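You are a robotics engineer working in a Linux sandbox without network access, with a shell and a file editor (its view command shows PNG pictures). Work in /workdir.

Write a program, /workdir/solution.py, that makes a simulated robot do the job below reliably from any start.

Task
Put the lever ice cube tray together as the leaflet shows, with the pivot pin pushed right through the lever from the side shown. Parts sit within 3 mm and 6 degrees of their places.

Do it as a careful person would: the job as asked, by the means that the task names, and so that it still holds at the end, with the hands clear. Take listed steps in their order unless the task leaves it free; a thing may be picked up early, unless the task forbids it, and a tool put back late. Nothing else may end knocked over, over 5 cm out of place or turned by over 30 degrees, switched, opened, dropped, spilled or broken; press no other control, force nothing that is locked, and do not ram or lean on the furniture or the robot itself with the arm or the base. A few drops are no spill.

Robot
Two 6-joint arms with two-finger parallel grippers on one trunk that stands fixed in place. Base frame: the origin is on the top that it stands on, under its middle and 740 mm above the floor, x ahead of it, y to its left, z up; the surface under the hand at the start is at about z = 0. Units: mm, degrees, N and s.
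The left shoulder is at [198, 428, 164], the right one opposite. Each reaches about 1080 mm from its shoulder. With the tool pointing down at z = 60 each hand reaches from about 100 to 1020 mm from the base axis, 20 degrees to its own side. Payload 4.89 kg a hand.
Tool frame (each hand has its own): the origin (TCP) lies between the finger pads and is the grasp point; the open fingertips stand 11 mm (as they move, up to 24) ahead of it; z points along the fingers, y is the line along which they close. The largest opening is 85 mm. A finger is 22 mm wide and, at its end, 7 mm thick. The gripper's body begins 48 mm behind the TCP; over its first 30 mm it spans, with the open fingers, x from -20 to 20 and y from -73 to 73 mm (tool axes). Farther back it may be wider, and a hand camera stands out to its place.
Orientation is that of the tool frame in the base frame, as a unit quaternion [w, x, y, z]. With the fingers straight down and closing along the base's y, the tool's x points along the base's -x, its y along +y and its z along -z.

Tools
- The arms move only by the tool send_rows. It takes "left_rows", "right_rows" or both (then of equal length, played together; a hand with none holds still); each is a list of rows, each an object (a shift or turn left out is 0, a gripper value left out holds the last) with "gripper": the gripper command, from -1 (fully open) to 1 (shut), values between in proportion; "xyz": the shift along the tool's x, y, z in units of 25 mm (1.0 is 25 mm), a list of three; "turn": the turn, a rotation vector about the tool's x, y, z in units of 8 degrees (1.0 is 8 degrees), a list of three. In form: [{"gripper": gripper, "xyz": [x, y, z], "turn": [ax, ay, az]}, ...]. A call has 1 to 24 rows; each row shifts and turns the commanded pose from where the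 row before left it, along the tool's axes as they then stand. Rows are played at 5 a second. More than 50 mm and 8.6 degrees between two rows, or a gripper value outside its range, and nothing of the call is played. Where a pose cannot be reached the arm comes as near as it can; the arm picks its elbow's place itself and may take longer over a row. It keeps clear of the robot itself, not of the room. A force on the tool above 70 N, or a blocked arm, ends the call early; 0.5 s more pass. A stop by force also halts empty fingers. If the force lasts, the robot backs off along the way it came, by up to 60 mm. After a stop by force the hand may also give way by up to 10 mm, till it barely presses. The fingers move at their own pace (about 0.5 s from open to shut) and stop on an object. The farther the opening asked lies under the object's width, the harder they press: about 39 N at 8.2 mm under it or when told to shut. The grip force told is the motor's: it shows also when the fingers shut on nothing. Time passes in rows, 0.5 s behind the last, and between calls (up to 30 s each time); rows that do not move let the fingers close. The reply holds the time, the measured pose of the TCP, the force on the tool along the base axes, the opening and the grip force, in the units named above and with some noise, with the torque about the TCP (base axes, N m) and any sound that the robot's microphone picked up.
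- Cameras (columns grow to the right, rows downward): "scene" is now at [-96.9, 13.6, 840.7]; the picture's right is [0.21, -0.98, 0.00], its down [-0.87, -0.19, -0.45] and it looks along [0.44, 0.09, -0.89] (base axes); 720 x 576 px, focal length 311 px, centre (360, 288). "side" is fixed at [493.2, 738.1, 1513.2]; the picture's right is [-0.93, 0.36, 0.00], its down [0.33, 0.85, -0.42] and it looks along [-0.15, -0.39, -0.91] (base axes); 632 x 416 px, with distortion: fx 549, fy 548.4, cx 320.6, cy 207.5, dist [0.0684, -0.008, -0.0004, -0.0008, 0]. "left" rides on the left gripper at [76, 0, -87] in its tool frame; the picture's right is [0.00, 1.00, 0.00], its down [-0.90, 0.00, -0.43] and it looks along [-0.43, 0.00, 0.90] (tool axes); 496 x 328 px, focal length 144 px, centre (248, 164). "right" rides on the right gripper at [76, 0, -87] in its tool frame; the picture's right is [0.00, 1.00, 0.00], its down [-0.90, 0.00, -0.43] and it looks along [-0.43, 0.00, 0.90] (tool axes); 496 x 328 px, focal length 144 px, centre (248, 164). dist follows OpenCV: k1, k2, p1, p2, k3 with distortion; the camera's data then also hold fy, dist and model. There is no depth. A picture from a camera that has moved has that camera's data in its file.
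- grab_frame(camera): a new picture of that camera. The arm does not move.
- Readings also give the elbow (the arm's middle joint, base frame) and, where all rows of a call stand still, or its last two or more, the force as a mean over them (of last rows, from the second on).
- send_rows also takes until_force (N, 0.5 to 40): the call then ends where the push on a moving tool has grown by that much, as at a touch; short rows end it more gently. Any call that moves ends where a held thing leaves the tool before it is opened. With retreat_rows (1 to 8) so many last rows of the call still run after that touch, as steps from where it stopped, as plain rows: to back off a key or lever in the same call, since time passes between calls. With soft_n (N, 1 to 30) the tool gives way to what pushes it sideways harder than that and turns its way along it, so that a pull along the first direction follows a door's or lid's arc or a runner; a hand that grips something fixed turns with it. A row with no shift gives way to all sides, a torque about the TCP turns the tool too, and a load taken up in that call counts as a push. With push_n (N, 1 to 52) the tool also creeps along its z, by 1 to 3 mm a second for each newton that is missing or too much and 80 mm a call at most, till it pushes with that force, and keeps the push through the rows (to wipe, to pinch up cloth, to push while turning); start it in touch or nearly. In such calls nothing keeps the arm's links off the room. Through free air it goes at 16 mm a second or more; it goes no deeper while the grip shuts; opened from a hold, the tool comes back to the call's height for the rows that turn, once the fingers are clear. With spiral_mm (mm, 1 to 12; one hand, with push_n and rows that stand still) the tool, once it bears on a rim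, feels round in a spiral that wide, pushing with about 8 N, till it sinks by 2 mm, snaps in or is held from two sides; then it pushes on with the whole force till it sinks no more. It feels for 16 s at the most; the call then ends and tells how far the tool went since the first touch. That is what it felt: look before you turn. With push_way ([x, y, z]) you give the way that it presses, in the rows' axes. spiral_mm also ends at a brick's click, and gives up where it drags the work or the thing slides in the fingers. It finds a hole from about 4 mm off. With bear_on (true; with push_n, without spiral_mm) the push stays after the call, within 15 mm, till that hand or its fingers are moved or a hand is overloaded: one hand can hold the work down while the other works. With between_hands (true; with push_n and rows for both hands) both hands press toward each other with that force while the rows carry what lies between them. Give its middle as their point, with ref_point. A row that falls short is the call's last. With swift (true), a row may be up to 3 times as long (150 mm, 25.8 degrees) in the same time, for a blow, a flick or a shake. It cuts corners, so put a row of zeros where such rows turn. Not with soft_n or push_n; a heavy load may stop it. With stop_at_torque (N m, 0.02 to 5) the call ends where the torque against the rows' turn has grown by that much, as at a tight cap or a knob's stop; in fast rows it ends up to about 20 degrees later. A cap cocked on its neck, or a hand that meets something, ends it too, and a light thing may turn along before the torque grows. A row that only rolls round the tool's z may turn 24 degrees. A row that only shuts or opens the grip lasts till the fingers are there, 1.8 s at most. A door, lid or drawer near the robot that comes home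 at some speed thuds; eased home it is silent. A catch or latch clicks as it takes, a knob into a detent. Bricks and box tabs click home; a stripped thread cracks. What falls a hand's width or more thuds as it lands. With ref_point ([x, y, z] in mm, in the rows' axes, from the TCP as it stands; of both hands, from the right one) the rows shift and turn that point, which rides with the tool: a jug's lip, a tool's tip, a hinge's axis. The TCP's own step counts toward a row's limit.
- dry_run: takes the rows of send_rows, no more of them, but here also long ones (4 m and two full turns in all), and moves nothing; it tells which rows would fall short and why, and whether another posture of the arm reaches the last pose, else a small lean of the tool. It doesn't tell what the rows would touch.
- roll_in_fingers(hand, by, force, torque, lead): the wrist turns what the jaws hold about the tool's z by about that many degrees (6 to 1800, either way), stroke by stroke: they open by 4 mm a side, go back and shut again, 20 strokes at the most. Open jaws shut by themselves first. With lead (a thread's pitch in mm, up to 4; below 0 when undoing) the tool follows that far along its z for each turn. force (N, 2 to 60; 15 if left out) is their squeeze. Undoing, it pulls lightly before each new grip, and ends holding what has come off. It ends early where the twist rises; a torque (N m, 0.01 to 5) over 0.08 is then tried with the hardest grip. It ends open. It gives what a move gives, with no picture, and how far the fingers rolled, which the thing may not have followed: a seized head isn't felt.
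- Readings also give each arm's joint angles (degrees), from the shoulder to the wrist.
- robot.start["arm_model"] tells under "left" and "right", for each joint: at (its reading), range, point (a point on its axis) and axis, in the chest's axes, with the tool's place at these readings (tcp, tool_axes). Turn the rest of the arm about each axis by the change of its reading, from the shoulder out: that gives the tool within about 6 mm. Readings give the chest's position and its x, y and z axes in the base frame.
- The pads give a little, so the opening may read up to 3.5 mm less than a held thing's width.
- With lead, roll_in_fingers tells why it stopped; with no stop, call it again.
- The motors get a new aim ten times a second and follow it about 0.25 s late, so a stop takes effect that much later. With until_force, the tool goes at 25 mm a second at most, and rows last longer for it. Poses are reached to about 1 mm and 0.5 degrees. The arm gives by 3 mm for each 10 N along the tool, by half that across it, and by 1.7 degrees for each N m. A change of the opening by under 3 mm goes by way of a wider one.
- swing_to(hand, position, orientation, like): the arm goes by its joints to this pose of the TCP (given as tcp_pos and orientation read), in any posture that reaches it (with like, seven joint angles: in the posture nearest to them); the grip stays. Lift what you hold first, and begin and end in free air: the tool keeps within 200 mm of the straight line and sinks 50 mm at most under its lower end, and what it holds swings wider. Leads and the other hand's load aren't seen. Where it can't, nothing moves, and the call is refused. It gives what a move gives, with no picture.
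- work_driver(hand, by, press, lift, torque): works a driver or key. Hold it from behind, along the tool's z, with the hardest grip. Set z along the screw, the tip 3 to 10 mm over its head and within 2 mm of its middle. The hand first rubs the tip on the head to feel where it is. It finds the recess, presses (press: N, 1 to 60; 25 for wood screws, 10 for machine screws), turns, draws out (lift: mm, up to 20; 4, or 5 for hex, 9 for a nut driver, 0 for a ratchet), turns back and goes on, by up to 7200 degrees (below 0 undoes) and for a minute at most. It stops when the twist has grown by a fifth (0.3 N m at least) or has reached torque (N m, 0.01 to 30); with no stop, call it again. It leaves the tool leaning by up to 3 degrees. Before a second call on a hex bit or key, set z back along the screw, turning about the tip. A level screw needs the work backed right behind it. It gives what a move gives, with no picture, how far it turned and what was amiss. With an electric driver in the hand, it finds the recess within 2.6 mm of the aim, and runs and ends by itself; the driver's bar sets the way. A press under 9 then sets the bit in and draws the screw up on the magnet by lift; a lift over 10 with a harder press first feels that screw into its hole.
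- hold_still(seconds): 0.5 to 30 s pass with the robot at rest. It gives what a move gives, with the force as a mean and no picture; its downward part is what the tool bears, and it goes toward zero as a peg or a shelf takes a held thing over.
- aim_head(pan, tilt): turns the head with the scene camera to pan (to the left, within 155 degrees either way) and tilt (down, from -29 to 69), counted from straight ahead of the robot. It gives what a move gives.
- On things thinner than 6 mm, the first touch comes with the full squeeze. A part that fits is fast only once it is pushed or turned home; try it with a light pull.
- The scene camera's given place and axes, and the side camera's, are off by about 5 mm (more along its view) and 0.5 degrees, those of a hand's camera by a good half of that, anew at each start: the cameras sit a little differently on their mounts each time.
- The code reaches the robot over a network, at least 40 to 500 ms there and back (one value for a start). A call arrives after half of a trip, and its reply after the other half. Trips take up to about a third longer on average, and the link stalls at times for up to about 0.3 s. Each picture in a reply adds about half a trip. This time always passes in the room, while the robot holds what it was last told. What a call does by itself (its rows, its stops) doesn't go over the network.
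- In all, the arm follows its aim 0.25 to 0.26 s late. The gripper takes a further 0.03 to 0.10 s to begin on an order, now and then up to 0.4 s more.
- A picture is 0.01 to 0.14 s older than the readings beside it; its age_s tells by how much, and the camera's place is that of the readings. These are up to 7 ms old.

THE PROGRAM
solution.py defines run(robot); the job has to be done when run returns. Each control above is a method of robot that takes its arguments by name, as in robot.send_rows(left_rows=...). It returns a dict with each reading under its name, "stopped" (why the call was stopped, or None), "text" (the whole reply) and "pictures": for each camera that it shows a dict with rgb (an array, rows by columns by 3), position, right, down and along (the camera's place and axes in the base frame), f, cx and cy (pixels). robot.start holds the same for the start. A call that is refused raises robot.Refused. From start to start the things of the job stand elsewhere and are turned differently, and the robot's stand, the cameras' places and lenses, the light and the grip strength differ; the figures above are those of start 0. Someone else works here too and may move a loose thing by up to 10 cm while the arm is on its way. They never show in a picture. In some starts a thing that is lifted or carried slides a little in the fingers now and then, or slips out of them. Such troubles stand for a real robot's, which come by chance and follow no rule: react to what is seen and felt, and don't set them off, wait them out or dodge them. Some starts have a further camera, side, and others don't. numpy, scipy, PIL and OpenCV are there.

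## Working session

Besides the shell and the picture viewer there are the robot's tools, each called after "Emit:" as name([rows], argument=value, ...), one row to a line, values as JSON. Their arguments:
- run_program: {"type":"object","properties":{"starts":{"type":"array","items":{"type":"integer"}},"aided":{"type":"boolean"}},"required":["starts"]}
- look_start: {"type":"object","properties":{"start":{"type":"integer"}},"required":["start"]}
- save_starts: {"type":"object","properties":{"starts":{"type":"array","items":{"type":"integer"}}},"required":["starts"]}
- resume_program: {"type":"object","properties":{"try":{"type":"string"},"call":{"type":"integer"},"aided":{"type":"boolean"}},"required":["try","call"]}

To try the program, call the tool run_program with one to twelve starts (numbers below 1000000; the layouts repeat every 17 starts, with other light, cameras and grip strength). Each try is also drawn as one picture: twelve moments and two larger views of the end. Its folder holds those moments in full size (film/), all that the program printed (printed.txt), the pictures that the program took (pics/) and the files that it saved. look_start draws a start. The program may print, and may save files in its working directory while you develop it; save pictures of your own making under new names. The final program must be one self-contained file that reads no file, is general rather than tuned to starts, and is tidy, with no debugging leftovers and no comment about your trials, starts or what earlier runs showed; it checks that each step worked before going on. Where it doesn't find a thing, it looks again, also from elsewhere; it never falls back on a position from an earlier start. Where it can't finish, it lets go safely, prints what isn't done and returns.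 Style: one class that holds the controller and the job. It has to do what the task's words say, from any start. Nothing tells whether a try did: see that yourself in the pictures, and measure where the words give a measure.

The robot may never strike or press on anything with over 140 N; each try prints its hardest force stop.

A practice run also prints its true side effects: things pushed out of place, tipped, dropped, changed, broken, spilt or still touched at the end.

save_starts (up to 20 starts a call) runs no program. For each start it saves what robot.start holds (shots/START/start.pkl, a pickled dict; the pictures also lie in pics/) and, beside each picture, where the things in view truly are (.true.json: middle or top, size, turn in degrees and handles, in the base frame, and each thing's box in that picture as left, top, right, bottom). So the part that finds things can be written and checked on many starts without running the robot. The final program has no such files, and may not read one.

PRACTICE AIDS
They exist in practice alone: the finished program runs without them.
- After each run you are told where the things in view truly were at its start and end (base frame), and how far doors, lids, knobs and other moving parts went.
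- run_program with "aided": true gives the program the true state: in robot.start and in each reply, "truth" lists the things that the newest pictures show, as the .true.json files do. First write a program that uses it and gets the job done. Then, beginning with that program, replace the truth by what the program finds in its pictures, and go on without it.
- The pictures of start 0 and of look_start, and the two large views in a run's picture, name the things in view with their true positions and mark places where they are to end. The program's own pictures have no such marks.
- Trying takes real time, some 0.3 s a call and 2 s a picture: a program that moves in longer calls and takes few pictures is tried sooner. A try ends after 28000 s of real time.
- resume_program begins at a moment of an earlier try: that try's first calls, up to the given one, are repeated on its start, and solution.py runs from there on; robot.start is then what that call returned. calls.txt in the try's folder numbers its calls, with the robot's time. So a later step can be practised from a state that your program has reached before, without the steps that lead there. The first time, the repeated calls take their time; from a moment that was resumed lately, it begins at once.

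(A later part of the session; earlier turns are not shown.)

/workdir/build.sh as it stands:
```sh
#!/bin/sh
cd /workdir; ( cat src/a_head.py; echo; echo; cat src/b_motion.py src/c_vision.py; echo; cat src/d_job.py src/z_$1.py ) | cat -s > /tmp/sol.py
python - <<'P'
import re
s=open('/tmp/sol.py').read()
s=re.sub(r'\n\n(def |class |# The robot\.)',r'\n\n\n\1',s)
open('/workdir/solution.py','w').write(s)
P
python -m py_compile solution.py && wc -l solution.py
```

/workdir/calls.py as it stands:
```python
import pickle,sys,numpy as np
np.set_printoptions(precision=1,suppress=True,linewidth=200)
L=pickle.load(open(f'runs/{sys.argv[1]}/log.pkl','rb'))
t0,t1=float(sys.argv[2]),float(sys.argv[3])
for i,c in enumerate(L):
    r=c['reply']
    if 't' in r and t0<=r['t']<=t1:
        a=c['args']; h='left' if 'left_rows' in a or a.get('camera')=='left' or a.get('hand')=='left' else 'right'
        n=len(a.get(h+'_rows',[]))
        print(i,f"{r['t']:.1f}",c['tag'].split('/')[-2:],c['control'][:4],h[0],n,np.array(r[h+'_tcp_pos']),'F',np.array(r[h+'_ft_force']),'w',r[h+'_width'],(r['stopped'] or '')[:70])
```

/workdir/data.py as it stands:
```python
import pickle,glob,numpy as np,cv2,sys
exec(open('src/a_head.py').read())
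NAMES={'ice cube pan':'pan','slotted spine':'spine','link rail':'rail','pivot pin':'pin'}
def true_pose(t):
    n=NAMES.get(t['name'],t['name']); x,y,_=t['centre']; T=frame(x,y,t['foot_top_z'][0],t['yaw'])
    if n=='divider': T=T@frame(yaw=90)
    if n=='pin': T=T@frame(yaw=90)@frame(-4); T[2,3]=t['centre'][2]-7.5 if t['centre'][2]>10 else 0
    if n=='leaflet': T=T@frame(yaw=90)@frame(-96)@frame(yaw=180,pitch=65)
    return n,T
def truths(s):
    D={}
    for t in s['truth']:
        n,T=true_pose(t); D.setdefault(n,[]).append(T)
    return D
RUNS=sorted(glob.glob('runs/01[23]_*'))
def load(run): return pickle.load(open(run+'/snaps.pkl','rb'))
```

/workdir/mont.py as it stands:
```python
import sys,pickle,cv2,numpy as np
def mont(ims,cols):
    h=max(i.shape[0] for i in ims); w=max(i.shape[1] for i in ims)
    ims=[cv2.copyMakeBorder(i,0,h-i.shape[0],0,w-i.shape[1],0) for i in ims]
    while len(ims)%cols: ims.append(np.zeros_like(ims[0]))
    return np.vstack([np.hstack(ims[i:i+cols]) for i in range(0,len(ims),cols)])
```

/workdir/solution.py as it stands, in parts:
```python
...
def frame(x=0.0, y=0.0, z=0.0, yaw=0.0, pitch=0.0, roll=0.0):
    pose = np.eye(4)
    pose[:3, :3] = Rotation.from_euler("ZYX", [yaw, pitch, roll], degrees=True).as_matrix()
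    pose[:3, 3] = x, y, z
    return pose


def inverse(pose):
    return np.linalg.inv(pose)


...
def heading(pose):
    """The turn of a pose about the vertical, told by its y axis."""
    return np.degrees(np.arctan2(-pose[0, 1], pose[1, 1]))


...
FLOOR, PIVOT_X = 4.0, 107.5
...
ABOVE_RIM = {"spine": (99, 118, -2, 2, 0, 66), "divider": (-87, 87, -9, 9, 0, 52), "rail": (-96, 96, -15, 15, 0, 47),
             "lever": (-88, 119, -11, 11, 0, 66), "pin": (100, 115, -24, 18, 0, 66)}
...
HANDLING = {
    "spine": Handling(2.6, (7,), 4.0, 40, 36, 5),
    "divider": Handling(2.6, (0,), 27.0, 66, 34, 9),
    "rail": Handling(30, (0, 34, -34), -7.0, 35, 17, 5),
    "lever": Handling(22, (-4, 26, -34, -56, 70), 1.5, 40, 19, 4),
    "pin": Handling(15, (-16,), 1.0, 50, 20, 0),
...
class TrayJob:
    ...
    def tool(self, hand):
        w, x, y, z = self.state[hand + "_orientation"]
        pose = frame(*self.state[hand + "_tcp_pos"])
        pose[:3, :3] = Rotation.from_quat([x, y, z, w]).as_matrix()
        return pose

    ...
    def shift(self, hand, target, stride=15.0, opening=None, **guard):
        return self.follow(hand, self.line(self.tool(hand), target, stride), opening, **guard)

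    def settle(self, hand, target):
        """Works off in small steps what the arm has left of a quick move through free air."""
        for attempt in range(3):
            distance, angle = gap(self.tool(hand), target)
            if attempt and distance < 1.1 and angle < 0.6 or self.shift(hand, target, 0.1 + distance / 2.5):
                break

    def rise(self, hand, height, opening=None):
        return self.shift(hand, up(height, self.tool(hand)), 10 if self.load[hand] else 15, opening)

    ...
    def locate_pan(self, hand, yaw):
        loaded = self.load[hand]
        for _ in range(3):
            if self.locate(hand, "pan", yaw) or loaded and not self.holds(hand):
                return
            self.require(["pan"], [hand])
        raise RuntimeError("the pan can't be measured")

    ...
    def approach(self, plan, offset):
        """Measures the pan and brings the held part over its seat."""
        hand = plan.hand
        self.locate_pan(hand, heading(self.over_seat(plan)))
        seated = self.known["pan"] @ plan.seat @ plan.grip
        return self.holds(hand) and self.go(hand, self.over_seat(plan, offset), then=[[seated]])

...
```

```bash
cd /workdir && python - <<'P'
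import pickle,cv2,numpy as np
from mont import mont
ims=[]
S=pickle.load(open('runs/019_start43/snaps.pkl','rb'))
for i in (33,34,39,40,42,45,53,59,62):
    s=S[i]; im=s['pic']['rgb'][...,::-1]
    crop=cv2.resize(im[0:220,83:413],None,fx=1.6,fy=1.6,interpolation=cv2.INTER_CUBIC)
    cv2.putText(crop,str(i),(4,14),0,.5,(0,255,255)); ims.append(crop)
cv2.imwrite('v/a.png',mont(ims,3))
P
python calls.py 019_start43 404 500 | cut -c1-190 | grep -v "seek\|park"
```

```text
212 405.9 ['inspect', 'go'] send r 10 [ 179.3 -201.7  100.8] F [-0.3  0.  -0.3] w 85.1 
214 412.3 ['take', 'go'] send r 24 [ 165.8 -226.9   59.7] F [ 0.1 -0.6  0.1] w 46.1 
215 413.1 ['take', 'go'] send r 1 [ 166.  -226.9   59.8] F [ 0.3 -0.7 -0.5] w 46.1 
216 414.3 ['take', 'settle'] send r 3 [ 166.  -226.7   58.8] F [-0.4 -0.4  0. ] w 46.1 
217 416.3 ['take', 'pick'] send r 7 [ 166.2 -227.    27. ] F [ 0.6  0.  -0.6] w 46.1 
218 417.3 ['take', 'pick'] send r 1 [ 166.7 -227.1   26.9] F [0.9 0.6 0.3] w 0.0 
219 418.5 ['take', 'pick'] send r 1 [ 166.7 -227.    26.9] F [-0.3  0.5 -0.4] w 45.6 
220 419.9 ['take', 'pick'] send r 4 [ 166.1 -227.1   59.3] F [0.  0.7 0.5] w 45.6 
221 423.6 ['inspect', 'go'] send r 14 [ 239.  -252.5  101.8] F [ 0.3  0.5 -0.7] w 85.4 
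234 458.2 ['inspect', 'go'] send r 13 [ 117.8 -223.8  101.9] F [0.1 0.1 0.4] w 85.4 
236 465.7 ['take', 'go'] send r 24 [ 110.3 -243.1   61.9] F [-0.3 -0.5  0.1] w 46.7 
237 466.7 ['take', 'go'] send r 2 [ 107.3 -253.8   59.9] F [ 0.7  0.5 -0.7] w 46.7 
238 468.1 ['take', 'settle'] send r 4 [ 106.1 -255.5   59.1] F [0.3 0.3 0.5] w 46.7 
239 470.0 ['take', 'pick'] send r 7 [ 106.3 -254.6   27.4] F [-0.8 -0.2 -0.1] w 46.7 
240 471.2 ['take', 'pick'] send r 1 [ 106.4 -254.6   27.3] F [0.  0.7 0.1] w 22.0 
241 472.8 ['take', 'pick'] send r 5 [ 105.1 -255.7   66.9] F [-4.4  2.2 -3.9] w 22.0 
242 478.6 ['inspect', 'go'] send r 24 [190.4 146.1 154.4] F [ 1.3 -0.4 -0.8] w 22.0 
243 479.4 ['inspect', 'go'] send r 1 [190.3 145.9 154.6] F [ 1.3 -0.1 -1.7] w 22.0 
245 481.3 ['approach', 'go'] send r 4 [179.8 123.1 114. ] F [-0.1 -0.4 -1.3] w 22.0 
246 482.3 ['lower_in'] send r 2 [179.7 122.  111.1] F [ 0.   0.5 -1.2] w 22.0 
247 483.5 ['lower_in', 'settle'] send r 3 [179.9 122.8 111.1] F [ 0.6  0.7 -1.8] w 22.0 
248 486.5 ['lower_in'] send r 11 [180.  122.8  74.7] F [-0.3  0.2  0.5] w 22.0 stopped in row 11 (right hand): the force on the tool changed by as mu
249 487.5 ['lower_in'] send r 2 [180.  123.1  75.1] F [-0.1 -0.3 -1.5] w 22.0 
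250 488.9 ['lower_in'] send r 4 [181.1 127.7  74.8] F [-0.6 -1.9 -0.9] w 22.0 
251 489.7 ['lower_in'] send r 1 [181.8 127.5  75.4] F [-0.6 -1.1 -1.7] w 22.0 
252 490.7 ['release'] send r 1 [181.8 127.6  75.5] F [-0.5  0.2 -0.4] w 30.8 
253 492.1 ['release'] send r 4 [181.7 126.7 106. ] F [ 0.5 -0.3  0.2] w 30.8 
254 493.6 ['touch_down', 'go'] send r 4 [179.2 123.1 101.7] F [-0.1  0.1 -0.1] w 0.0 
255 494.8 ['touch_down', 'settle'] send r 3 [179.  122.1 101.6] F [ 0.1 -0.5 -0.2] w 0.0 
256 496.7 ['seated', 'touch_down'] send r 6 [180.  122.8  87.6] F [0.2 0.5 1.2] w 0.0 stopped in row 6 (right hand): the force on the tool changed by as muc
257 497.7 ['seated', 'touch_down'] send r 2 [179.8 122.5 101.8] F [-0.1 -0.1  0.2] w 0.0 
```

View /workdir/v/a.png

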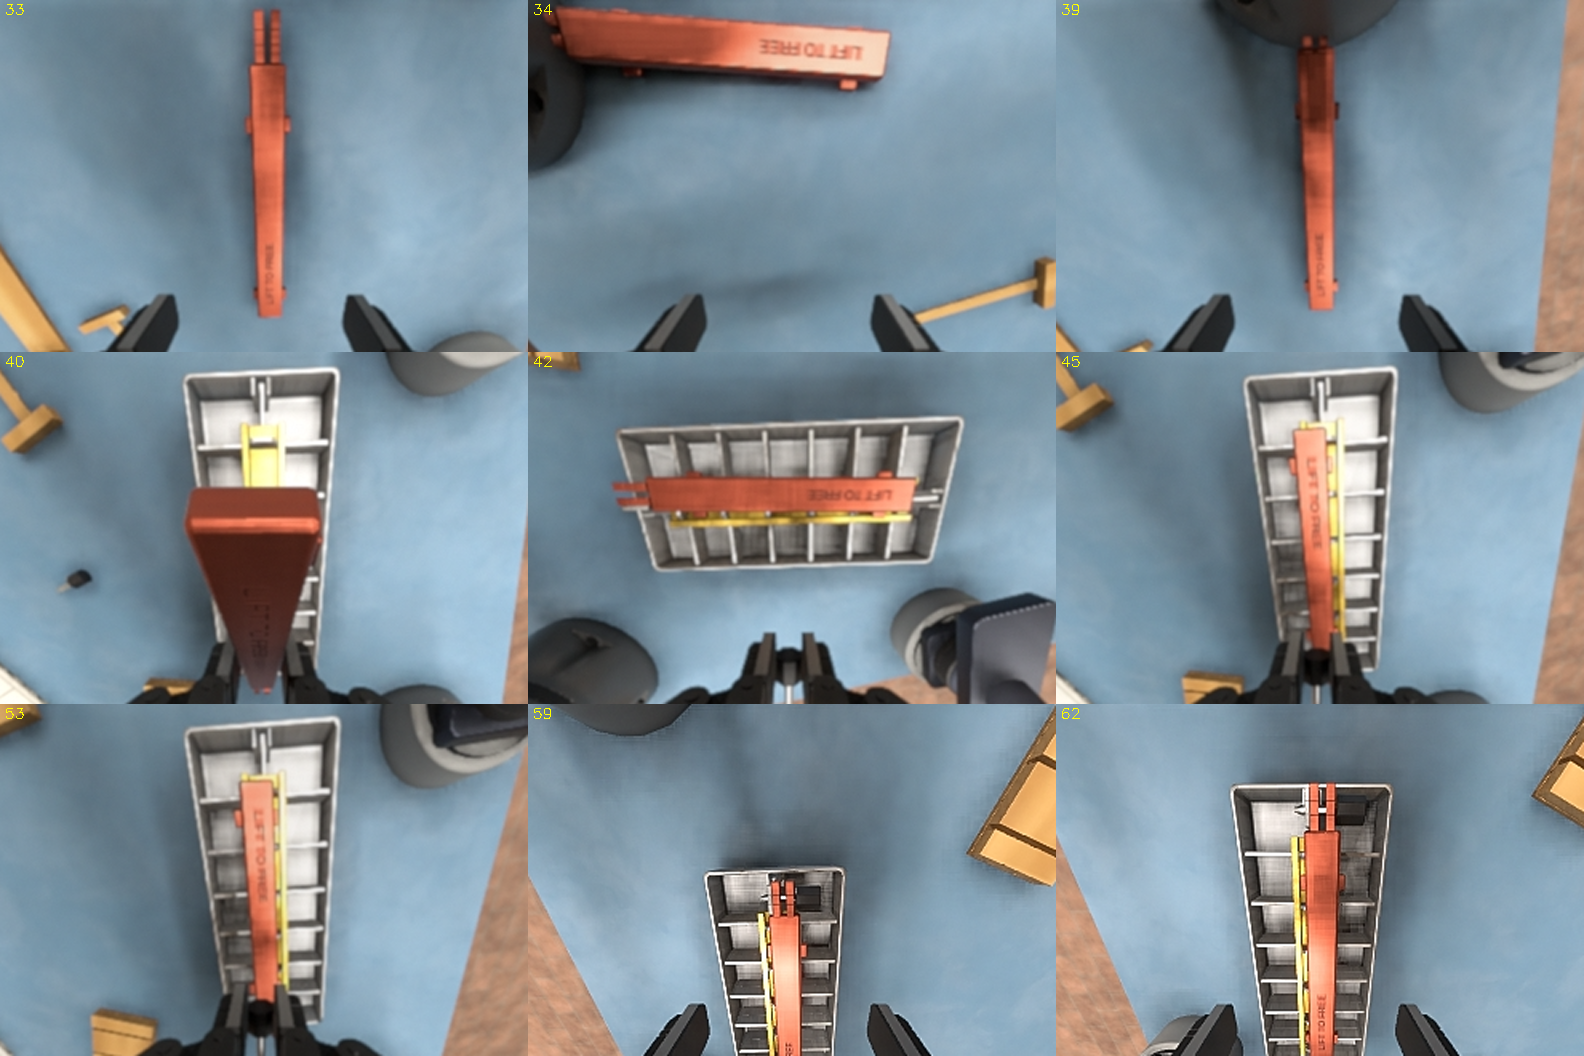

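```bash
cd /workdir && awk '/seated rail True/{f=1} f' runs/019_start37/log.txt | grep -v "go FAIL" | cut -c1-170 | head -100; cat ends2.py | head -30
```

```text
 621  seated rail True
 630    align lever 0.50 err [-0.2 -0.2  0. ] 0.0 tilt 0 #52
 655   pick right lever True grip [81.9  0.  28.3] x [-0.9  0.   0.5] w 22.2
 666     align pan 0.87 err [0.  0.1 0. ] 0.2 tilt 0 #53
 671   approach True [-2.  -0.4]
 681  lower_in lever True off [-0.1 -0.5 -0.3] F [-0.6  0.3  0.7] w 22.2
 692   touch_down -0.0
 692  seated lever True
 695    align pin 0.76 err [0.2 0.1 0. ] 1.1 tilt 90 #54
 705   pick right pin True grip [-16.6   0.   26.2] x [-1.  0. -0.] w 15.1
 710      INHAND pin [ 0.3 -0.2 -2.2] tilt 88
 710     align pan 0.88 err [ 0.4 -0.2  0. ] 0.2 tilt 0 #55
 713   approach True [-32.   0.]
 717    INHAND pin [ 0.4  0.  -2.4] tilt 88
 717    align pan 0.76 err [ 0.9 -0.5  0. ] 0.2 tilt 0 #56
 717   pivot_place [480.5   6.2   0. ]
 720    INHAND pin [-0.2  0.  -2.2] tilt 88
 720    align pan 0.80 err [ 0.5 -0.1  0. ] 0.3 tilt 0 #57
 720   pivot_place [479.5  10.8   0. ]
 734   touch_down 1.9
 736     align pan 0.91 err [0.4 0.1 0. ] 0.4 tilt 0 #58
 740   approach True [-32.   1.]
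 744    align pan 0.79 err [ 0.8 -0.   0. ] 0.3 tilt 0 #59
 744   pivot_place [479.3  10.7   0. ]
 747    align pan 0.78 err [ 0.8 -0.2  0. ] 0.3 tilt 0 #60
 747   pivot_place [479.3  10.9   0. ]
 750    align pan 0.78 err [ 0.4 -0.4  0. ] -0.5 tilt 0 #61
 750   pivot_place [478.6  20.2   0. ]
 762   touch_down 0.4
 765     align pan 0.90 err [ 0.3 -0.4  0. ] -0.4 tilt 0 #62
 768   approach True [-32.    2.5]
 772    align pan 0.69 err [ 0.5 -0.7  0. ] -0.5 tilt 0 #63
 772   pivot_place [478.4  20.5   0. ]
 775    align pan 0.78 err [ 0.9 -0.7  0. ] -0.5 tilt 0 #64
 775   pivot_place [478.1  20.4   0. ]
 778    align pan 0.79 err [ 0.3 -0.1  0. ] -0.2 tilt 0 #65
 778   pivot_place [476.6  30.1   0. ]
 790   touch_down -0.4
 792     align pan 0.89 err [0.2 0.1 0. ] -0.1 tilt 0 #66
 796   approach True [-32.   -1.5]
 800    align pan 0.70 err [-0.2 -0.1  0. ] -0.1 tilt 0 #67
 800   pivot_place [477.   30.4   0. ]
 803    align pan 0.80 err [ 0.7 -0.3  0. ] 0.2 tilt 0 #68
 803   pivot_place [475.3  35.7   0. ]
 817   touch_down -0.3
 819     align pan 0.90 err [0.6 0.  0. ] 0.3 tilt 0 #69
 823   approach True [-32.   0.]
 827    align pan 0.71 err [ 1.2 -0.4  0. ] 0.1 tilt 0 #70
 827   pivot_place [474.9  35.5   0. ]
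 830    align pan 0.81 err [ 0.6 -0.3  0. ] 0.3 tilt 0 #71
 830   pivot_place [475.4  35.8   0. ]
 833    align pan 0.78 err [ 0.8 -0.1  0. ] -0.6 tilt 0 #72
 833   pivot_place [474.2  36.9   0. ]
 835  push_in pin True off [-0.1 -0.6 -2.6] F [ 0.4 -0.2  2. ] w 14.8
 840    align pan 0.73 err [0.1 0.  0. ] -0.3 tilt 0 #73
 840    align pin 0.67 err [-0.   0.   3.5] 3.5 tilt 96 #73
 840   offset_in_tray pin (array([-7.1,  0.2]), np.float64(1.7))
 843    align pan 0.85 err [ 0.3 -0.2  0. ] -0.3 tilt 0 #74
 843    align pin 0.61 err [ 0.3 -0.2  3.5] -3.7 tilt 96 #74
 843   offset_in_tray pin (array([-6.9, -0.4]), np.float64(-5.4))
 856    align pan 0.74 err [-0.2 -0.4  0. ] -0.3 tilt 0 #75
 856    align pin 0.65 err [-0.5 -0.1  3.5] 4.1 tilt 96 #75
 856   offset_in_tray pin (array([-0.4,  0.6]), np.float64(4.3))
 859    align pan 0.88 err [ 0.2 -0.2  0. ] -0.2 tilt 0 #76
 859    align pin 0.63 err [-0.8 -2.   3.5] 0.7 tilt 96 #76
 859   offset_in_tray pin (array([-0.4, -1.7]), np.float64(0.9))
 859  seated pin True
The tray is assembled.
 870  END [('spine', [0.3, 0.9, 16.0], 0, 2), ('rail', [0.0, 0.0, 23.0], -1, 0), ('lever', [15.5, 1.9, 38.0], 0, 0), ('pin', [107.5, -2.5, 39.0], 0, 96)]
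 870  cpu 43.836624093
import pickle,sys,glob,numpy as np
from data import *
for run in sorted(glob.glob(f'runs/{sys.argv[1]}*')):
    try: S=pickle.load(open(run+'/snaps.pkl','rb'))
    except Exception: continue
    i0=[i for i,s in enumerate(S) if 'push_in' in s['tag']]
    if not i0: continue
    out=[]
    for s in S[i0[1]:]:
        T={t['name']:t for t in s['truth']}; P=s['known']['pan']; c=np.array(T['ice cube pan']['centre'])
        f=lambda n:((T[n]['centre']-c)@P[:3,:3])
        out.append(f"pin {f('pivot pin')[1]:5.1f} z{f('pivot pin')[2]:.0f} lev {f('lever')[0]:4.1f},{f('lever')[1]:4.1f} t{T['slotted spine']['tilt']}")
    print(run[5:].ljust(12),' | '.join(out))
```

```bash
cd /workdir && grep -c . runs/019_start*/log.txt; grep -h "STOP\|INHAND\|False\|None" runs/019_start3[45689]/log.txt runs/019_start4[0245]/log.txt | cut -c1-170; grep -h "offset_in_tray" runs/019_*/log.txt | cut -c1-100
```

```text
runs/019_start34/log.txt:105
runs/019_start35/log.txt:93
runs/019_start36/log.txt:100
runs/019_start37/log.txt:166
runs/019_start38/log.txt:96
runs/019_start39/log.txt:164
runs/019_start40/log.txt:105
runs/019_start41/log.txt:323
runs/019_start42/log.txt:91
runs/019_start43/log.txt:258
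runs/019_start44/log.txt:118
runs/019_start45/log.txt:101
 230      INHAND divider [-0.4 -0.4 -4.5] tilt 0
 350      INHAND divider [ 0.1 -0.1 -6. ] tilt 1
 365      INHAND divider [-0.3  0.2 -9.9] tilt 0
 380      INHAND divider [ 0.1  0.3 -9.6] tilt 0
 423      INHAND divider [ 0.1  0.2 -1.7] tilt 4
 544      INHAND lever [ 0.2 -0.2 -2. ] tilt 15
 214    STOP take/pick stopped in row 8 (left hand): the held thing left the tool; the commanded pose is now the measured one None
 216   pick left divider False grip [-0.9  0.  50.7] x [ 1. -0. -0.] w 26.9
 489    STOP take/pick stopped in row 5 (right hand): the held thing left the tool; the commanded pose is now the measured one None
 492   pick right lever False grip [-8.3 -0.  27.8] x [ 1.  -0.   0.2] w 46.4
 417      INHAND lever [-0.9 -0.   3.6] tilt 5
  73      INHAND spine [ 1.  -0.2 -3.6] tilt 0
 176      INHAND divider [ 0.6 -0.4 -4.1] tilt 1
 208      INHAND divider [  0.7   0.1 -10. ] tilt 1
 219      INHAND divider [  0.5   0.5 -10.3] tilt 0
 230      INHAND divider [  0.6   0.5 -14.5] tilt 1
 241      INHAND divider [ -0.1   0.3 -14.4] tilt 1
 252      INHAND divider [  0.    0.5 -14.7] tilt 1
 264      INHAND divider [ -0.3   0.6 -14.9] tilt 1
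 275      INHAND divider [  0.5   0.2 -15. ] tilt 0
 286      INHAND divider [  0.4  -0.7 -14.6] tilt 1
 295      INHAND divider [ -6.2   0.4 -12.5] tilt 20
 304  lower_in divider False off [  6.7  -0.4 -81.2] F [ 0.2 -0.2  0.2] w 2.9
 314  put_back divider None
 431      INHAND divider [-0.6 -0.  -2.6] tilt 4
 472   pick right rail False grip [ 0.1 -0.  16.9] x [ 1. -0. -0.] w 54.1
 512   locate lever None
 541    put_back lever None
 462  seated lever False
 471      INHAND lever [3.1 0.5 0.9] tilt 6
 481      INHAND lever [ 3.1 -0.3  0.9] tilt 5
 202      INHAND divider [  0.   -0.  -11.4] tilt 1
 215      INHAND divider [  0.5   0.3 -11.8] tilt 1
 229      INHAND divider [ -0.1  -0.3 -12.3] tilt 1
 317    STOP take/pick stopped in row 8 (left hand): the held thing left the tool; the commanded pose is now the measured one None
 319   pick left divider False grip [ 1.2 -0.  52.1] x [ 1. -0. -0.] w 26.8
 584    INHAND pin [0.2 0.1 1.7] tilt 90
  92      INHAND spine [-0.2 -0.7 -3.2] tilt 0
 173    STOP take/pick stopped in row 8 (left hand): the held thing left the tool; the commanded pose is now the measured one None
 176   pick left divider False grip [ 0.4 -0.  50.9] x [ 1. -0. -0.] w 26.9
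 346      INHAND divider [-0.3 -0.3 -3.3] tilt 0
 495      INHAND lever [-0.5  0.  -2.8] tilt 35
 610   offset_in_tray pin (array([-0.8,  0.3]), np.float64(2.6))
 612   offset_in_tray pin (array([-0.8, -2.5]), np.float64(4.2))
 604   offset_in_tray pin (array([-1.2,  0.3]), np.float64(3.4))
 607   offset_in_tray pin (array([-1.2,  4.3]), np.float64(4.3))
 579   offset_in_tray pin (array([-0.8,  0.2]), np.float64(4.3))
 581   offset_in_tray pin (array([-0.5, -1. ]), np.float64(0.5))
 840   offset_in_tray pin (array([-7.1,  0.2]), np.float64(1.7))
 843   offset_in_tray pin (array([-6.9, -0.4]), np.float64(-5.4))
 856   offset_in_tray pin (array([-0.4,  0.6]), np.float64(4.3))
 859   offset_in_tray pin (array([-0.4, -1.7]), np.float64(0.9))
 468   offset_in_tray pin (array([-0.7, -0.1]), np.float64(6.8))
 470   offset_in_tray pin (array([-0.2, -1.3]), np.float64(-0.8))
 613   offset_in_tray pin (array([-1.2,  0.8]), np.float64(4.9))
 615   offset_in_tray pin (array([-1.1,  0.4]), np.float64(-3.7))
 538   offset_in_tray pin (array([-0.4,  0.9]), np.float64(2.6))
 540   offset_in_tray pin (array([-0.6, -0.4]), np.float64(-2.5))
 560   offset_in_tray pin (array([ 0., -7.]), np.float64(5.0))
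 562   offset_in_tray pin (array([-0.3, -0.1]), np.float64(-2.7))
 480   offset_in_tray pin (array([-1.3,  0.6]), np.float64(1.9))
 481   offset_in_tray pin (array([-1.6, -0.1]), np.float64(-4.7))
 652   offset_in_tray pin (array([-8. ,  1.9]), np.float64(-1.6))
 654   offset_in_tray pin (array([-7.1,  0.1]), np.float64(-4.2))
 668   offset_in_tray pin (array([-7.4,  1.2]), np.float64(0.6))
 670   offset_in_tray pin (array([ 7.4, -3.7]), np.float64(3.3))
 595   offset_in_tray pin (array([-1.3,  1.5]), np.float64(5.2))
 600   offset_in_tray pin (array([-0.8,  0.3]), np.float64(-2.3))
 565   offset_in_tray pin (array([-0.8,  0.6]), np.float64(3.2))
 567   offset_in_tray pin (array([-0.5,  0.9]), np.float64(-0.9))
```

```bash
cd /workdir && grep -v "go FAIL" runs/019_start39/log.txt | awk '$1>=160 && $1<=345' | cut -c1-150; python calls.py 019_start39 196 304 | grep "'lower_in'\] send" | grep stopped | cut -c1-110
```

```text
 161   touch_down -0.1
 161  seated divider True
 164    align divider 0.92 err [0.7 0.  0.3] -0.0 tilt 0 #19
 172   pick left divider True grip [ 0.4 -0.  50.7] x [ 1. -0. -0.] w 2.5
 176      INHAND divider [ 0.6 -0.4 -4.1] tilt 1
 176     align pan 0.93 err [-0.1  0.2  0. ] -0.3 tilt 0 #20
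 184  lower_in divider True off [ 0.   0.1 -5.2] F [-0.1 -0.3 -2.3] w 2.7
 192   touch_down 0.1
 192  seated divider True
 195    align divider 0.93 err [-0.2 -0.2  0.3] 0.1 tilt 0 #21
 203   pick left divider True grip [-0.2  0.  50.8] x [ 1. -0. -0.] w 2.2
 208      INHAND divider [  0.7   0.1 -10. ] tilt 1
 208     align pan 0.93 err [-0.1  0.7  0. ] -0.4 tilt 0 #22
 219      INHAND divider [  0.5   0.5 -10.3] tilt 0
 219     align pan 0.92 err [0.  0.1 0. ] -0.4 tilt 0 #23
 221   approach True [-1.5  0. ]
 230      INHAND divider [  0.6   0.5 -14.5] tilt 1
 230     align pan 0.94 err [-0.1 -0.1  0. ] -0.3 tilt 0 #24
 232   approach True [1.5 0. ]
 241      INHAND divider [ -0.1   0.3 -14.4] tilt 1
 241     align pan 0.93 err [-0.8  0.   0. ] -0.4 tilt 0 #25
 243   approach True [0.  1.2]
 252      INHAND divider [  0.    0.5 -14.7] tilt 1
 252     align pan 0.95 err [-0.4  0.7  0. ] -0.4 tilt 0 #26
 254   approach True [ 0.  -1.2]
 264      INHAND divider [ -0.3   0.6 -14.9] tilt 1
 264     align pan 0.94 err [-0.9  0.1  0. ] -0.4 tilt 0 #27
 266   approach True [-3.5  0. ]
 275      INHAND divider [  0.5   0.2 -15. ] tilt 0
 275     align pan 0.94 err [-0.7  0.3  0. ] -0.2 tilt 0 #28
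 276   approach True [3.5 0. ]
 286      INHAND divider [  0.4  -0.7 -14.6] tilt 1
 286     align pan 0.94 err [-0.7  0.1  0. ] -0.4 tilt 0 #29
 287   approach True [-6.  0.]
 295      INHAND divider [ -6.2   0.4 -12.5] tilt 20
 295     align pan 0.94 err [-0.6  0.9  0. ] 0.0 tilt 0 #30
 297   approach True [6. 0.]
 304  lower_in divider False off [  6.7  -0.4 -81.2] F [ 0.2 -0.2  0.2] w 2.9
 314  put_back divider None
 316    align divider 0.97 err [ 0.1 -0.4  0.3] -0.0 tilt 0 #31
 324   pick left divider True grip [-0.3  0.  51.5] x [ 1. -0. -0.] w 2.4
 328     align pan 0.95 err [-0.6  0.6  0. ] 0.1 tilt 0 #32
 336  lower_in divider True off [-0.2  0.2 -4.3] F [-0.8 -0.4 -1.9] w 2.4
 345   touch_down 0.2
 345  seated divider True
111 215.3 ['lower_in'] send l 15 [ 186.1 -109.3   64.5] F [0.4 0.  0.8] w 2.9 stopped in row 13 (left hand): t
118 226.6 ['lower_in'] send l 15 [ 186.5 -109.8   69.9] F [-0.4  0.9  1.1] w 2.9 stopped in row 12 (left hand)
125 237.4 ['lower_in'] send l 15 [ 185.6 -107.6   69.6] F [-0.3 -0.1  1.9] w 2.9 stopped in row 12 (left hand)
132 248.9 ['lower_in'] send l 15 [ 184.3 -108.5   69.9] F [-0.4 -0.8  0.8] w 2.9 stopped in row 12 (left hand)
139 260.1 ['lower_in'] send l 15 [ 186.2 -107.1   69.6] F [ 0.1 -0.1  0.4] w 2.9 stopped in row 12 (left hand)
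146 271.0 ['lower_in'] send l 15 [ 186.4 -111.4   69.6] F [ 0.2 -0.1  0.4] w 2.9 stopped in row 12 (left hand)
153 281.8 ['lower_in'] send l 15 [ 184.5 -107.4   69.8] F [-0.3  0.4  0.6] w 2.9 stopped in row 12 (left hand)
160 291.8 ['lower_in'] send l 15 [ 187.2 -112.8   87.6] F [0.6 0.9 2.2] w 2.9 stopped in row 7 (left hand): th
167 301.5 ['lower_in'] send l 15 [ 183.1 -106.    85. ] F [-0.9 -0.5  2.6] w 2.9 stopped in row 8 (left hand):
```

```bash
cd /workdir && cat > prouds.py <<'P'
import pickle,glob,sys,re,numpy as np
for run in sorted(glob.glob('runs/01[5-9]_*')+glob.glob('runs/02*')):
    try: L=pickle.load(open(run+'/log.pkl','rb'))
    except Exception: continue
    seq=[];prev=None
    lines=[l for l in open(run+'/log.txt') if re.match(r'\s*\d+\s+lower_in ',l)]
    groups=[];cur=None
    for c in L:
        if c['tag'].startswith('lower_in'):
            if cur is None: cur=[];groups.append(cur)
            if c['tag']=='lower_in' and c['args'].get('until_force') and c['control']=='send_rows':
                h='left' if 'left_rows' in c['args'] else 'right'
                rows=c['args'][h+'_rows']
                if len(rows)>6: cur.append((c['reply']['t'],c['reply'][h+'_tcp_pos'][2]))
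        else: cur=None
    for g,l in zip(groups,lines):
        if len(g)>1: print(run[5:].ljust(12),l.split()[2],l.split()[3],int(g[0][0]),[round(z) for _,z in g])
P
python prouds.py
```

```text
015_start9   divider True 211 [70, 60]
016_start16  lever True 516 [90, 74]
017_start0   lever True 608 [83, 73]
017_start2   spine True 100 [28, 28, 39]
017_start5   divider True 379 [77, 60]
017_start5   lever True 598 [80, 80, 74]
017_start6   rail True 543 [68, 52]
017_start7   spine True 100 [38, 38, 37]
017_start8   divider True 396 [70, 60]
018_start10  lever True 548 [82, 81, 74]
018_start11  lever True 552 [89, 88, 87]
018_start12  spine True 144 [54, 36, 36]
018_start13  spine True 107 [28, 41, 39]
018_start14  divider False 732 [74, 69, 86, 70, 69, 85]
018_start16  lever True 635 [80, 72]
018_start3   rail True 423 [69, 69, 69]
018_start3   rail True 731 [67, 66, 58]
018_start3   rail True 846 [58, 67, 67]
018_start4   spine True 99 [29, 28, 29, 28, 28, 43]
018_start4   spine True 194 [49, 49, 48, 49, 49, 49, 34]
018_start4   divider False 766 [72, 72, 72, 72, 88, 72, 73, 83, 74]
019_start34  divider True 360 [66, 66, 66]
019_start34  lever True 525 [84, 84, 74]
019_start36  lever True 517 [82, 74]
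019_start37  rail True 584 [59, 59, 59]
019_start38  lever True 414 [77, 72]
019_start39  divider False 215 [64, 70, 70, 70, 70, 70, 70, 88, 85]
019_start40  lever True 477 [79, 71]
019_start41  spine True 111 [37, 37, 37]
019_start44  divider True 210 [66, 66, 67]
019_start45  lever True 491 [86, 75]
```

```bash
cd /workdir && cat > trace.py <<'P'
import pickle,sys,numpy as np
np.set_printoptions(precision=1,suppress=True,linewidth=220)
L=pickle.load(open(f'runs/{sys.argv[1]}/log.pkl','rb'))
t0,t1=float(sys.argv[2]),float(sys.argv[3]); names=sys.argv[4:]
for i,c in enumerate(L):
    r=c['reply']
    if 't' in r and t0<=r['t']<=t1:
        a=c['args']; h='left' if 'left_rows' in a or a.get('camera')=='left' else 'right'
        T=[f"{t['name'][-5:]} {[int(v) for v in t['centre']]} {t['yaw']:.0f} t{t['tilt']}" for t in r.get('truth') or [] if any(n in t['name'] for n in names) and 'stand' not in t['name']]
        print(i,f"{r['t']:.0f}",c['tag'].split('/')[-1][:8],np.array(r[h+'_tcp_pos']),'|'.join(T))
P
python trace.py 019_start43 468 502 lever pan "slotted"
```

```text
238 468 settle [ 106.1 -255.5   59.1] e pan [184, 119, 19] 71 t0|spine [184, 119, 35] 71 t0|lever [103, -266, 10] -107 t0
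239 470 pick [ 106.3 -254.6   27.4] e pan [184, 119, 19] 71 t0|spine [184, 119, 35] 71 t0|lever [103, -266, 10] -107 t0
240 471 pick [ 106.4 -254.6   27.3] e pan [184, 119, 19] 71 t0|spine [184, 119, 35] 71 t0|lever [103, -266, 10] -107 t0
241 473 pick [ 105.1 -255.7   66.9] e pan [184, 119, 19] 71 t0|spine [184, 119, 35] 71 t0|lever [102, -267, 49] -107 t18
242 479 go [190.4 146.1 154.4] e pan [180, 122, 19] 73 t0|spine [179, 122, 35] 73 t2|lever [192, 151, 133] 71 t40
243 479 go [190.3 145.9 154.6] e pan [180, 122, 19] 73 t0|spine [179, 122, 35] 73 t2|lever [192, 151, 133] 71 t40
245 481 go [179.8 123.1 114. ] e pan [176, 124, 19] 75 t0|spine [175, 124, 35] 75 t2|lever [183, 135, 95] 74 t19
246 482 lower_in [179.7 122.  111.1] e pan [176, 124, 19] 75 t0|spine [175, 124, 35] 75 t2|lever [183, 134, 92] 74 t19
247 484 settle [179.9 122.8 111.1] e pan [176, 124, 19] 75 t0|spine [175, 124, 35] 75 t2|lever [183, 135, 92] 73 t19
248 486 lower_in [180.  122.8  74.7] e pan [176, 124, 19] 75 t0|spine [175, 124, 35] 75 t1|lever [184, 135, 57] 73 t0
249 488 lower_in [180.  123.1  75.1] e pan [176, 124, 19] 75 t0|spine [176, 124, 35] 75 t1|lever [184, 135, 57] 73 t1
250 489 lower_in [181.1 127.7  74.8] e pan [176, 124, 19] 75 t0|spine [176, 125, 35] 75 t1|lever [185, 140, 57] 73 t1
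251 490 lower_in [181.8 127.5  75.4] e pan [176, 124, 19] 75 t0|spine [176, 125, 35] 75 t0|lever [186, 140, 57] 73 t1
252 491 release [181.8 127.6  75.5] e pan [176, 124, 19] 75 t0|spine [176, 124, 35] 75 t0|lever [185, 138, 57] 73 t0
253 492 release [181.7 126.7 106. ] e pan [176, 124, 19] 75 t0|spine [176, 124, 35] 75 t0|lever [185, 138, 57] 73 t0
254 494 go [179.2 123.1 101.7] e pan [176, 124, 19] 75 t0|spine [176, 124, 35] 75 t0|lever [185, 138, 57] 73 t0
255 495 settle [179.  122.1 101.6] e pan [176, 124, 19] 75 t0|spine [176, 124, 35] 75 t0|lever [185, 138, 57] 73 t0
256 497 touch_do [180.  122.8  87.6] e pan [176, 124, 19] 75 t0|spine [176, 124, 35] 75 t0|lever [185, 138, 56] 73 t0
257 498 touch_do [179.8 122.5 101.8] e pan [176, 124, 19] 75 t0|spine [176, 124, 35] 75 t0|lever [185, 138, 57] 73 t0
258 501 go [453.1  96.4  79.8] e pan [176, 124, 19] 75 t0|spine [176, 124, 35] 75 t0|lever [185, 138, 57] 73 t0
```

```bash
cd /workdir && cat > mkexp.py <<'P'
"""mkexp.py RUN snap body.py : builds solution.py that restores the job's state at a snap and runs an experiment."""
import pickle,sys,base64,subprocess,numpy as np
run,k,body=sys.argv[1],int(sys.argv[2]),sys.argv[3]
S=pickle.load(open(f'runs/{run}/snaps.pkl','rb')); s=S[k]
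st=pickle.load(open(f"shots/{int(run.split('start')[1])%17}/start.pkl",'rb'))
L=pickle.load(open(f'runs/{run}/log.pkl','rb'))
mount={x['hand']:x['mount'].tolist() for x in S[:k+1]}
d=dict(known={a:b.tolist() for a,b in s['known'].items()},mount=mount,hand=s['hand'],load=s['load'] and (s['load'][0],s['load'][1].tolist()),arm_model=st['arm_model'])
subprocess.run(['./build.sh','final'])
src=open('solution.py').read().rsplit('def run(robot):',1)[0]
src+=f'''
def restore(robot):
    D={d!r}
    robot.start.setdefault('arm_model',D['arm_model'])
    job=TrayJob(robot)
    job.known={{a:np.array(b) for a,b in D['known'].items()}}; job.mount.update({{a:np.array(b) for a,b in D['mount'].items()}})
    job.calibrated=set(D['mount']); job.perch={{}}
    np.set_printoptions(precision=1,suppress=True,linewidth=200)
    return job,D
'''+open(body).read()
open('solution.py','w').write(src)
print([l for l in open(f'runs/{run}/calls.txt') if f"{s['t']:.1f}" in l or f"{s['t']:.2f}" in l], s['t'], s['tag'])
P
cat > exp_pin.py <<'P'

def run(robot):
    job,D=restore(robot); hand=D['hand']
    job.contents['pan']=set(ABOVE_RIM[n] for n in ('spine','divider','rail','lever')); job.tray_height=66; job.contents['divider stand']=set()
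    plan=SimpleNamespace(hand=hand,name='pin',grip=np.array(D['load'][1]),seat=frame(PIVOT_X+0.5,-7,50.5,90),origin=job.known['pin'],**HANDLING['pin']._asdict())
    job.load[hand]=plan
    def truth(n): return [t for t in job.state['truth'] if t['name']==n][0]
    def rel(n): return (np.array(truth(n)['centre'])-truth('ice cube pan')['centre'])@job.known['pan'][:3,:3]
    job.locate_pan(hand,heading(job.tool(hand)))
    for across,height in TRIALS:
        if not job.approach(plan,frame(-32,across)): print('no approach'); return
        def at(depth): return job.known['pan']@plan.seat@frame(depth,across,height)@plan.grip
        job.shift(hand,at(-30),5,until_force=6); job.settle(hand,at(-30))
        p0=np.array(truth('slotted spine')['centre']); y0=truth('ice cube pan')['yaw']; lev=rel('lever'); pin0=rel('pivot pin')
        out=[];err=None
        for depth in (-21,-18,-15,-12,-9,-6,-3,0):
            job.shift(hand,at(depth),1.5,until_force=6)
            e=(inverse(job.known['pan']@plan.seat)@job.tool(hand)@inverse(plan.grip))[:3,3]
            if err is None: err=e[1:]
            lag=rel('pivot pin')[1]-(pin0[1]+30+depth)
            out.append(f"{lag:.0f}/{job.state[hand+'_ft_force'][2]:.0f}")
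            if lag<-3.2: break
        print(across,height,'act',err,'lev',lev[:2],truth('slotted spine')['tilt'],'pin',pin0[[0,2]],truth('pivot pin')['tilt'],'OK ' if depth==0 and lag>-3.2 else f'X{depth}',*out,flush=True)
        job.shift(hand,at(-34),3); job.rise(hand,40)
TRIALS=[(a,h) for a in (0,1.2,-1.2) for h in (0,0.8,1.6,2.4,-0.8,-1.6)]
P
head -3 runs/019_start42/calls.txt; grep -n "approach True \[-32" -B1 runs/019_start42/log.txt; python - <<'P'
import pickle
S=pickle.load(open('/workdir/runs/019_start42/snaps.pkl','rb'))
print([(i,s['tag'],s['t']) for i,s in enumerate(S) if 'push_in' in s['tag']][:2])
P
```

```text
1 1.0 s send_rows
2 2.1 s send_rows
3 2.4 s dry_run
73- 461     align pan 0.91 err [ 0.3 -0.2  0. ] -0.3 tilt 0 #35
74: 464   approach True [-32.   0.]
[(35, 'push_in/approach/locate/inspect', 461.1), (36, 'push_in/pivot_place', 467.8)]
```

```bash
cd /workdir && python mkexp.py 019_start42 35 exp_pin.py
```

```text
1319 solution.py
['302 461.1 s send_rows\n'] 461.1 push_in/approach/locate/inspect
```

Emit:
resume_program(try="019_start42", call=302, aided=true)

```text
start 42: the program ran to its end; ended at 875 s after 287 calls; force stops 0; side effects: cube pin is still touched; picture: runs/020_start42/film.png
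truly, at the start (base frame, mm): ice cube pan middle [267.0, -46.0, 19.0], turned -93.0 degrees; slotted spine middle [488.0, -332.0, 36.0], turned -113.0 degrees; divider middle [449.0, 394.0, 29.0], turned -110.0 degrees; divider middle [435.0, 355.0, 29.0], turned -110.0 degrees; divider middle [421.0, 315.0, 29.0], turned -110.0 degrees; divider middle [407.0, 276.0, 29.0], turned -110.0 degrees; divider middle [393.0, 236.0, 29.0], turned -110.0 degrees; divider middle [379.0, 196.0, 29.0], turned -110.0 degrees; link rail middle [381.0, -249.0, 18.0], turned -85.0 degrees; lever middle [226.0, -288.0, 10.0], turned 18.0 degrees; pivot pin middle [394.0, -71.0, 7.0], turned -66.0 degrees; leaflet middle [682.0, -76.0, 133.0], turned -82.0 degrees; divider stand middle [414.0, 295.0, 9.0], turned -110.0 degrees; rail rest middle [381.0, -249.0, 6.0], turned -85.0 degrees; spine stand middle [488.0, -332.0, 8.0], turned -113.0 degrees
truly, at the end (base frame, mm): ice cube pan middle [303.0, -51.0, 19.0], turned -77.0 degrees; slotted spine middle [303.0, -52.0, 35.0], turned -77.0 degrees; divider middle [321.0, -134.0, 28.0], turned -78.0 degrees; divider middle [314.0, -101.0, 28.0], turned -77.0 degrees; divider middle [306.0, -68.0, 28.0], turned -77.0 degrees; divider middle [299.0, -35.0, 28.0], turned -77.0 degrees; divider middle [291.0, -1.0, 28.0], turned -77.0 degrees; divider middle [284.0, 32.0, 28.0], turned -77.0 degrees; link rail middle [301.0, -51.0, 42.0], turned -77.0 degrees; lever middle [311.0, -67.0, 57.0], turned -81.0 degrees; pivot pin middle [291.0, -165.0, 96.0], turned -77.0 degrees; rail rest middle [381.0, -249.0, 6.0], turned -85.0 degrees; spine stand middle [490.0, -333.0, 8.0], turned -113.0 degrees; leaflet middle [682.0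, -76.0, 133.0], turned -82.0 degrees
0 0 act [ 0.9 -0.4] lev [15.  -0.1] 1 pin [108.1  38. ] 90 OK  -1/-1 0/0 0/-0 -1/0 1/-0 -0/-1 0/-0 -1/-0
0 0.8 act [-0.9  0.8] lev [16.  -0.1] 1 pin [107.1  40. ] 90 OK  0/-0 0/0 1/-0 -1/-2 0/-2 -2/-2 -2/-1 -1/-1
0 1.6 act [-0.2  1. ] lev [16.1 -1. ] 2 pin [108.2  41. ] 90 X0 1/0 -1/-1 0/-0 -0/-1 -1/-2 -2/-2 -2/-2 -4/-3
0 2.4 act [-0.1  1.5] lev [15.1 -2.2] 2 pin [107.  41.] 90 X-6 0/-1 -1/-1 -1/-1 -3/-1 -2/-2 -5/-2
0 -0.8 act [ 1.  -0.8] lev [15.  -1.6] 2 pin [108.8  38. ] 90 OK  -0/1 0/-0 -1/1 1/1 -0/3 -1/4 -0/4 -1/3
0 -1.6 act [-1.2 -2. ] lev [17.   1.4] 2 pin [108.8  37. ] 92 OK  -1/1 1/-1 -0/2 -1/4 -0/4 -0/5 -0/4 0/4
1.2 0 act [1.  0.1] lev [16.9  3.4] 2 pin [107.7  40. ] 92 X-6 -1/0 -1/-1 -1/-0 -2/-2 -3/-2 -4/-2
1.2 0.8 act [1.5 1.5] lev [15.   3.9] 2 pin [107.7  41. ] 92 X-6 -1/0 -1/-1 -1/-1 -3/-1 -3/-1 -4/-2
1.2 1.6 act [2.4 1.5] lev [14.2  3.4] 2 pin [105.7  41. ] 92 X-15 -1/-0 -2/-1 -4/-1
1.2 2.4 act [1.2 1.7] lev [14.4  5. ] 2 pin [106.  42.] 92 X-15 -1/-0 -2/-2 -4/1
1.2 -0.8 act [ 1.6 -0.8] lev [14.5  4.7] 2 pin [107.5  39. ] 92 OK  -1/-0 -1/-0 0/-1 -1/-0 -1/-1 0/-0 -2/-2 -2/0
1.2 -1.6 act [ 2.  -0.5] lev [15.4  3.6] 2 pin [107.3  38. ] 92 OK  -2/-0 0/0 0/-1 1/1 0/-1 -1/-0 0/4 -1/4
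-1.2 0 act [-1.  -0.8] lev [15.6  5.6] 2 pin [108.3  40. ] 92 X-3 -0/-0 -0/-0 0/-0 0/-1 -1/-1 -3/-2 -4/-2
-1.2 0.8 act [-0.6  1.5] lev [16.9  5.9] 2 pin [109.6  40. ] 92 X-9 -1/-1 -2/-0 -1/-0 -3/-0 -4/-1
-1.2 1.6 act [-1.   1.6] lev [17.1  5.3] 2 pin [109.2  41. ] 92 X-15 -1/-0 -3/0 -4/-0
-1.2 2.4 act [-0.5  0.4] lev [17.4  5.9] 2 pin [109.6  43. ] 92 X-9 0/-0 0/-0 0/-1 -3/-0 -3/-1
-1.2 -0.8 act [-2.  -1.5] lev [16.6  5.6] 2 pin [108.4  39. ] 92 OK  0/0 -1/-0 -1/-1 -1/-0 -2/-0 -1/-0 -1/0 -1/-1
-1.2 -1.6 act [-0.7 -2.5] lev [16.4  4.5] 2 pin [109.  38.] 92 OK  0/0 1/1 1/-0 0/1 1/1 1/1 -0/0 1/-0
```

```bash
cd /workdir && sed -i 's/^TRIALS=.*/TRIALS=[(a,h) for h in (-1.2,-2.2,-3.2) for a in (0,1.3,-1.3,2.4,-2.4)]+[(0,-4.2),(0,-1.2)]/' exp_pin.py && python - <<'P'
import pickle
for r in (36,45):
  S=pickle.load(open(f'/workdir/runs/019_start{r}/snaps.pkl','rb'))
  print([(i,s['tag'],s['t']) for i,s in enumerate(S) if 'push_in' in s['tag']][:1])
P
k=$(python -c "
import pickle
S=pickle.load(open('/workdir/runs/019_start36/snaps.pkl','rb'))
print([i for i,s in enumerate(S) if 'push_in' in s['tag']][0])"); python mkexp.py 019_start36 $k exp_pin.py
```

```text
[(38, 'push_in/approach/locate/inspect', 559.9)]
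[(37, 'push_in/approach/locate/inspect', 538.7)]
1319 solution.py
['350 559.9 s send_rows\n'] 559.9 push_in/approach/locate/inspect
```

Emit:
resume_program(try="019_start36", call=350, aided=true)

```text
start 36: the program ran to its end; ended at 944 s after 258 calls; force stops 0; side effects: cube pin is still touched; picture: runs/021_start36/film.png
truly, at the start (base frame, mm): ice cube pan middle [218.0, -10.0, 19.0], turned 6.0 degrees; slotted spine middle [442.0, -345.0, 36.0], turned -91.0 degrees; divider middle [283.0, 439.0, 29.0], turned -88.0 degrees; divider middle [284.0, 397.0, 29.0], turned -88.0 degrees; divider middle [285.0, 355.0, 29.0], turned -88.0 degrees; divider middle [287.0, 313.0, 29.0], turned -88.0 degrees; divider middle [288.0, 271.0, 29.0], turned -88.0 degrees; divider middle [289.0, 229.0, 29.0], turned -88.0 degrees; link rail middle [350.0, -306.0, 18.0], turned -97.0 degrees; lever middle [106.0, -209.0, 10.0], turned -149.0 degrees; pivot pin middle [442.0, -25.0, 7.0], turned -73.0 degrees; leaflet middle [652.0, -95.0, 133.0], turned -75.0 degrees; rail rest middle [350.0, -306.0, 6.0], turned -97.0 degrees; spine stand middle [442.0, -345.0, 8.0], turned -91.0 degrees
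truly, at the end (base frame, mm): ice cube pan middle [209.0, 33.0, 19.0], turned 24.0 degrees; slotted spine middle [209.0, 32.0, 35.0], turned 24.0 degrees; divider middle [287.0, 67.0, 28.0], turned -157.0 degrees; divider middle [256.0, 53.0, 28.0], turned -157.0 degrees; divider middle [225.0, 39.0, 28.0], turned -156.0 degrees; divider middle [194.0, 26.0, 28.0], turned -156.0 degrees; divider middle [163.0, 12.0, 28.0], turned -156.0 degrees; divider middle [132.0, -2.0, 28.0], turned -156.0 degrees; link rail middle [208.0, 32.0, 42.0], turned 23.0 degrees; lever middle [223.0, 42.0, 57.0], turned 21.0 degrees; pivot pin middle [323.0, 39.0, 96.0], turned 23.0 degrees; divider stand middle [286.0, 332.0, 9.0], turned -88.0 degrees; leaflet middle [652.0, -95.0, 133.0], turned -75.0 degrees; rail rest middle [350.0, -306.0, 6.0], turned -97.0 degrees; spine stand middle [442.0, -345.0, 8.0], turned -91.0 degrees
0 -1.2 act [-0.3 -1.3] lev [17.1  0.4] 1 pin [108.4  38. ] 91 OK  1/0 1/0 0/1 0/4 -1/3 0/2 0/5 -1/3
1.3 -1.2 act [ 1.8 -0.4] lev [16.2  1.5] 2 pin [106.3  38. ] 92 OK  -1/0 0/0 0/-0 -1/0 0/0 -1/-0 -1/1 -1/0
-1.3 -1.2 act [-0.8 -1.2] lev [15.3  2.5] 2 pin [110.2  38. ] 92 OK  2/-0 0/-0 1/-0 0/0 1/1 2/0 0/0 1/0
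2.4 -1.2 act [ 2.4 -1.5] lev [16.3  2.4] 2 pin [104.3  38. ] 91 X-15 -1/0 -2/0 -4/-1
-2.4 -1.2 act [-2.9 -1.5] lev [16.5  2.9] 2 pin [108.7  38. ] 92 OK  -1/0 1/0 0/0 0/-0 0/-1 0/1 -1/1 -1/0
0 -2.2 act [-0.4 -2.1] lev [17.4  1.7] 2 pin [107.5  38. ] 94 OK  -0/1 1/1 0/3 0/3 -1/3 -1/4 -1/5 -1/4
1.3 -2.2 act [ 1.9 -2.7] lev [16.8  4.6] 2 pin [107.4  38. ] 94 OK  0/0 -1/-0 0/-0 -2/1 -2/1 -2/-0 -3/-0 -3/1
-1.3 -2.2 act [-1.2 -1.4] lev [16.7  3.4] 2 pin [110.3  38. ] 94 OK  0/0 -1/-0 -2/0 0/-0 -0/-0 -0/-0 -0/2 -2/3
2.4 -2.2 act [ 3.2 -2.2] lev [16.9  4.4] 2 pin [106.3  36. ] 90 X-15 -2/0 -3/-0 -5/0
-2.4 -2.2 act [-2.3 -2. ] lev [16.2  5.1] 2 pin [109.7  36. ] 90 X-9 1/0 -2/-0 -3/-1 -3/0 -5/2
0 -3.2 act [ 0.2 -2.7] lev [17.2  3.3] 2 pin [107.5  36. ] 90 X-15 -1/-1 -3/0 -4/0
1.3 -3.2 act [ 1.3 -4.3] lev [16.3  3. ] 2 pin [105.  35.] 90 X-15 -1/-0 -1/-0 -4/-0
-1.3 -3.2 act [-1.8 -3.1] lev [16.4  2.5] 2 pin [108.9  35. ] 90 X-15 0/-0 -2/-0 -4/-0
2.4 -3.2 act [ 2.4 -3.1] lev [16.4  2.1] 2 pin [105.2  36. ] 90 X-15 -1/-0 -3/0 -4/-0
-2.4 -3.2 act [-2.7 -3.6] lev [16.5  1.5] 2 pin [109.  35.] 90 X-15 0/0 -1/1 -3/-0
0 -4.2 act [ 0.7 -5. ] lev [16.   2.3] 2 pin [107.5  35. ] 90 X-15 -1/1 -1/-1 -4/0
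0 -1.2 act [ 0.4 -0.8] lev [16.9  1.4] 2 pin [107.3  37. ] 92 OK  2/0 1/2 -0/2 1/4 1/4 1/3 1/2 0/3
```

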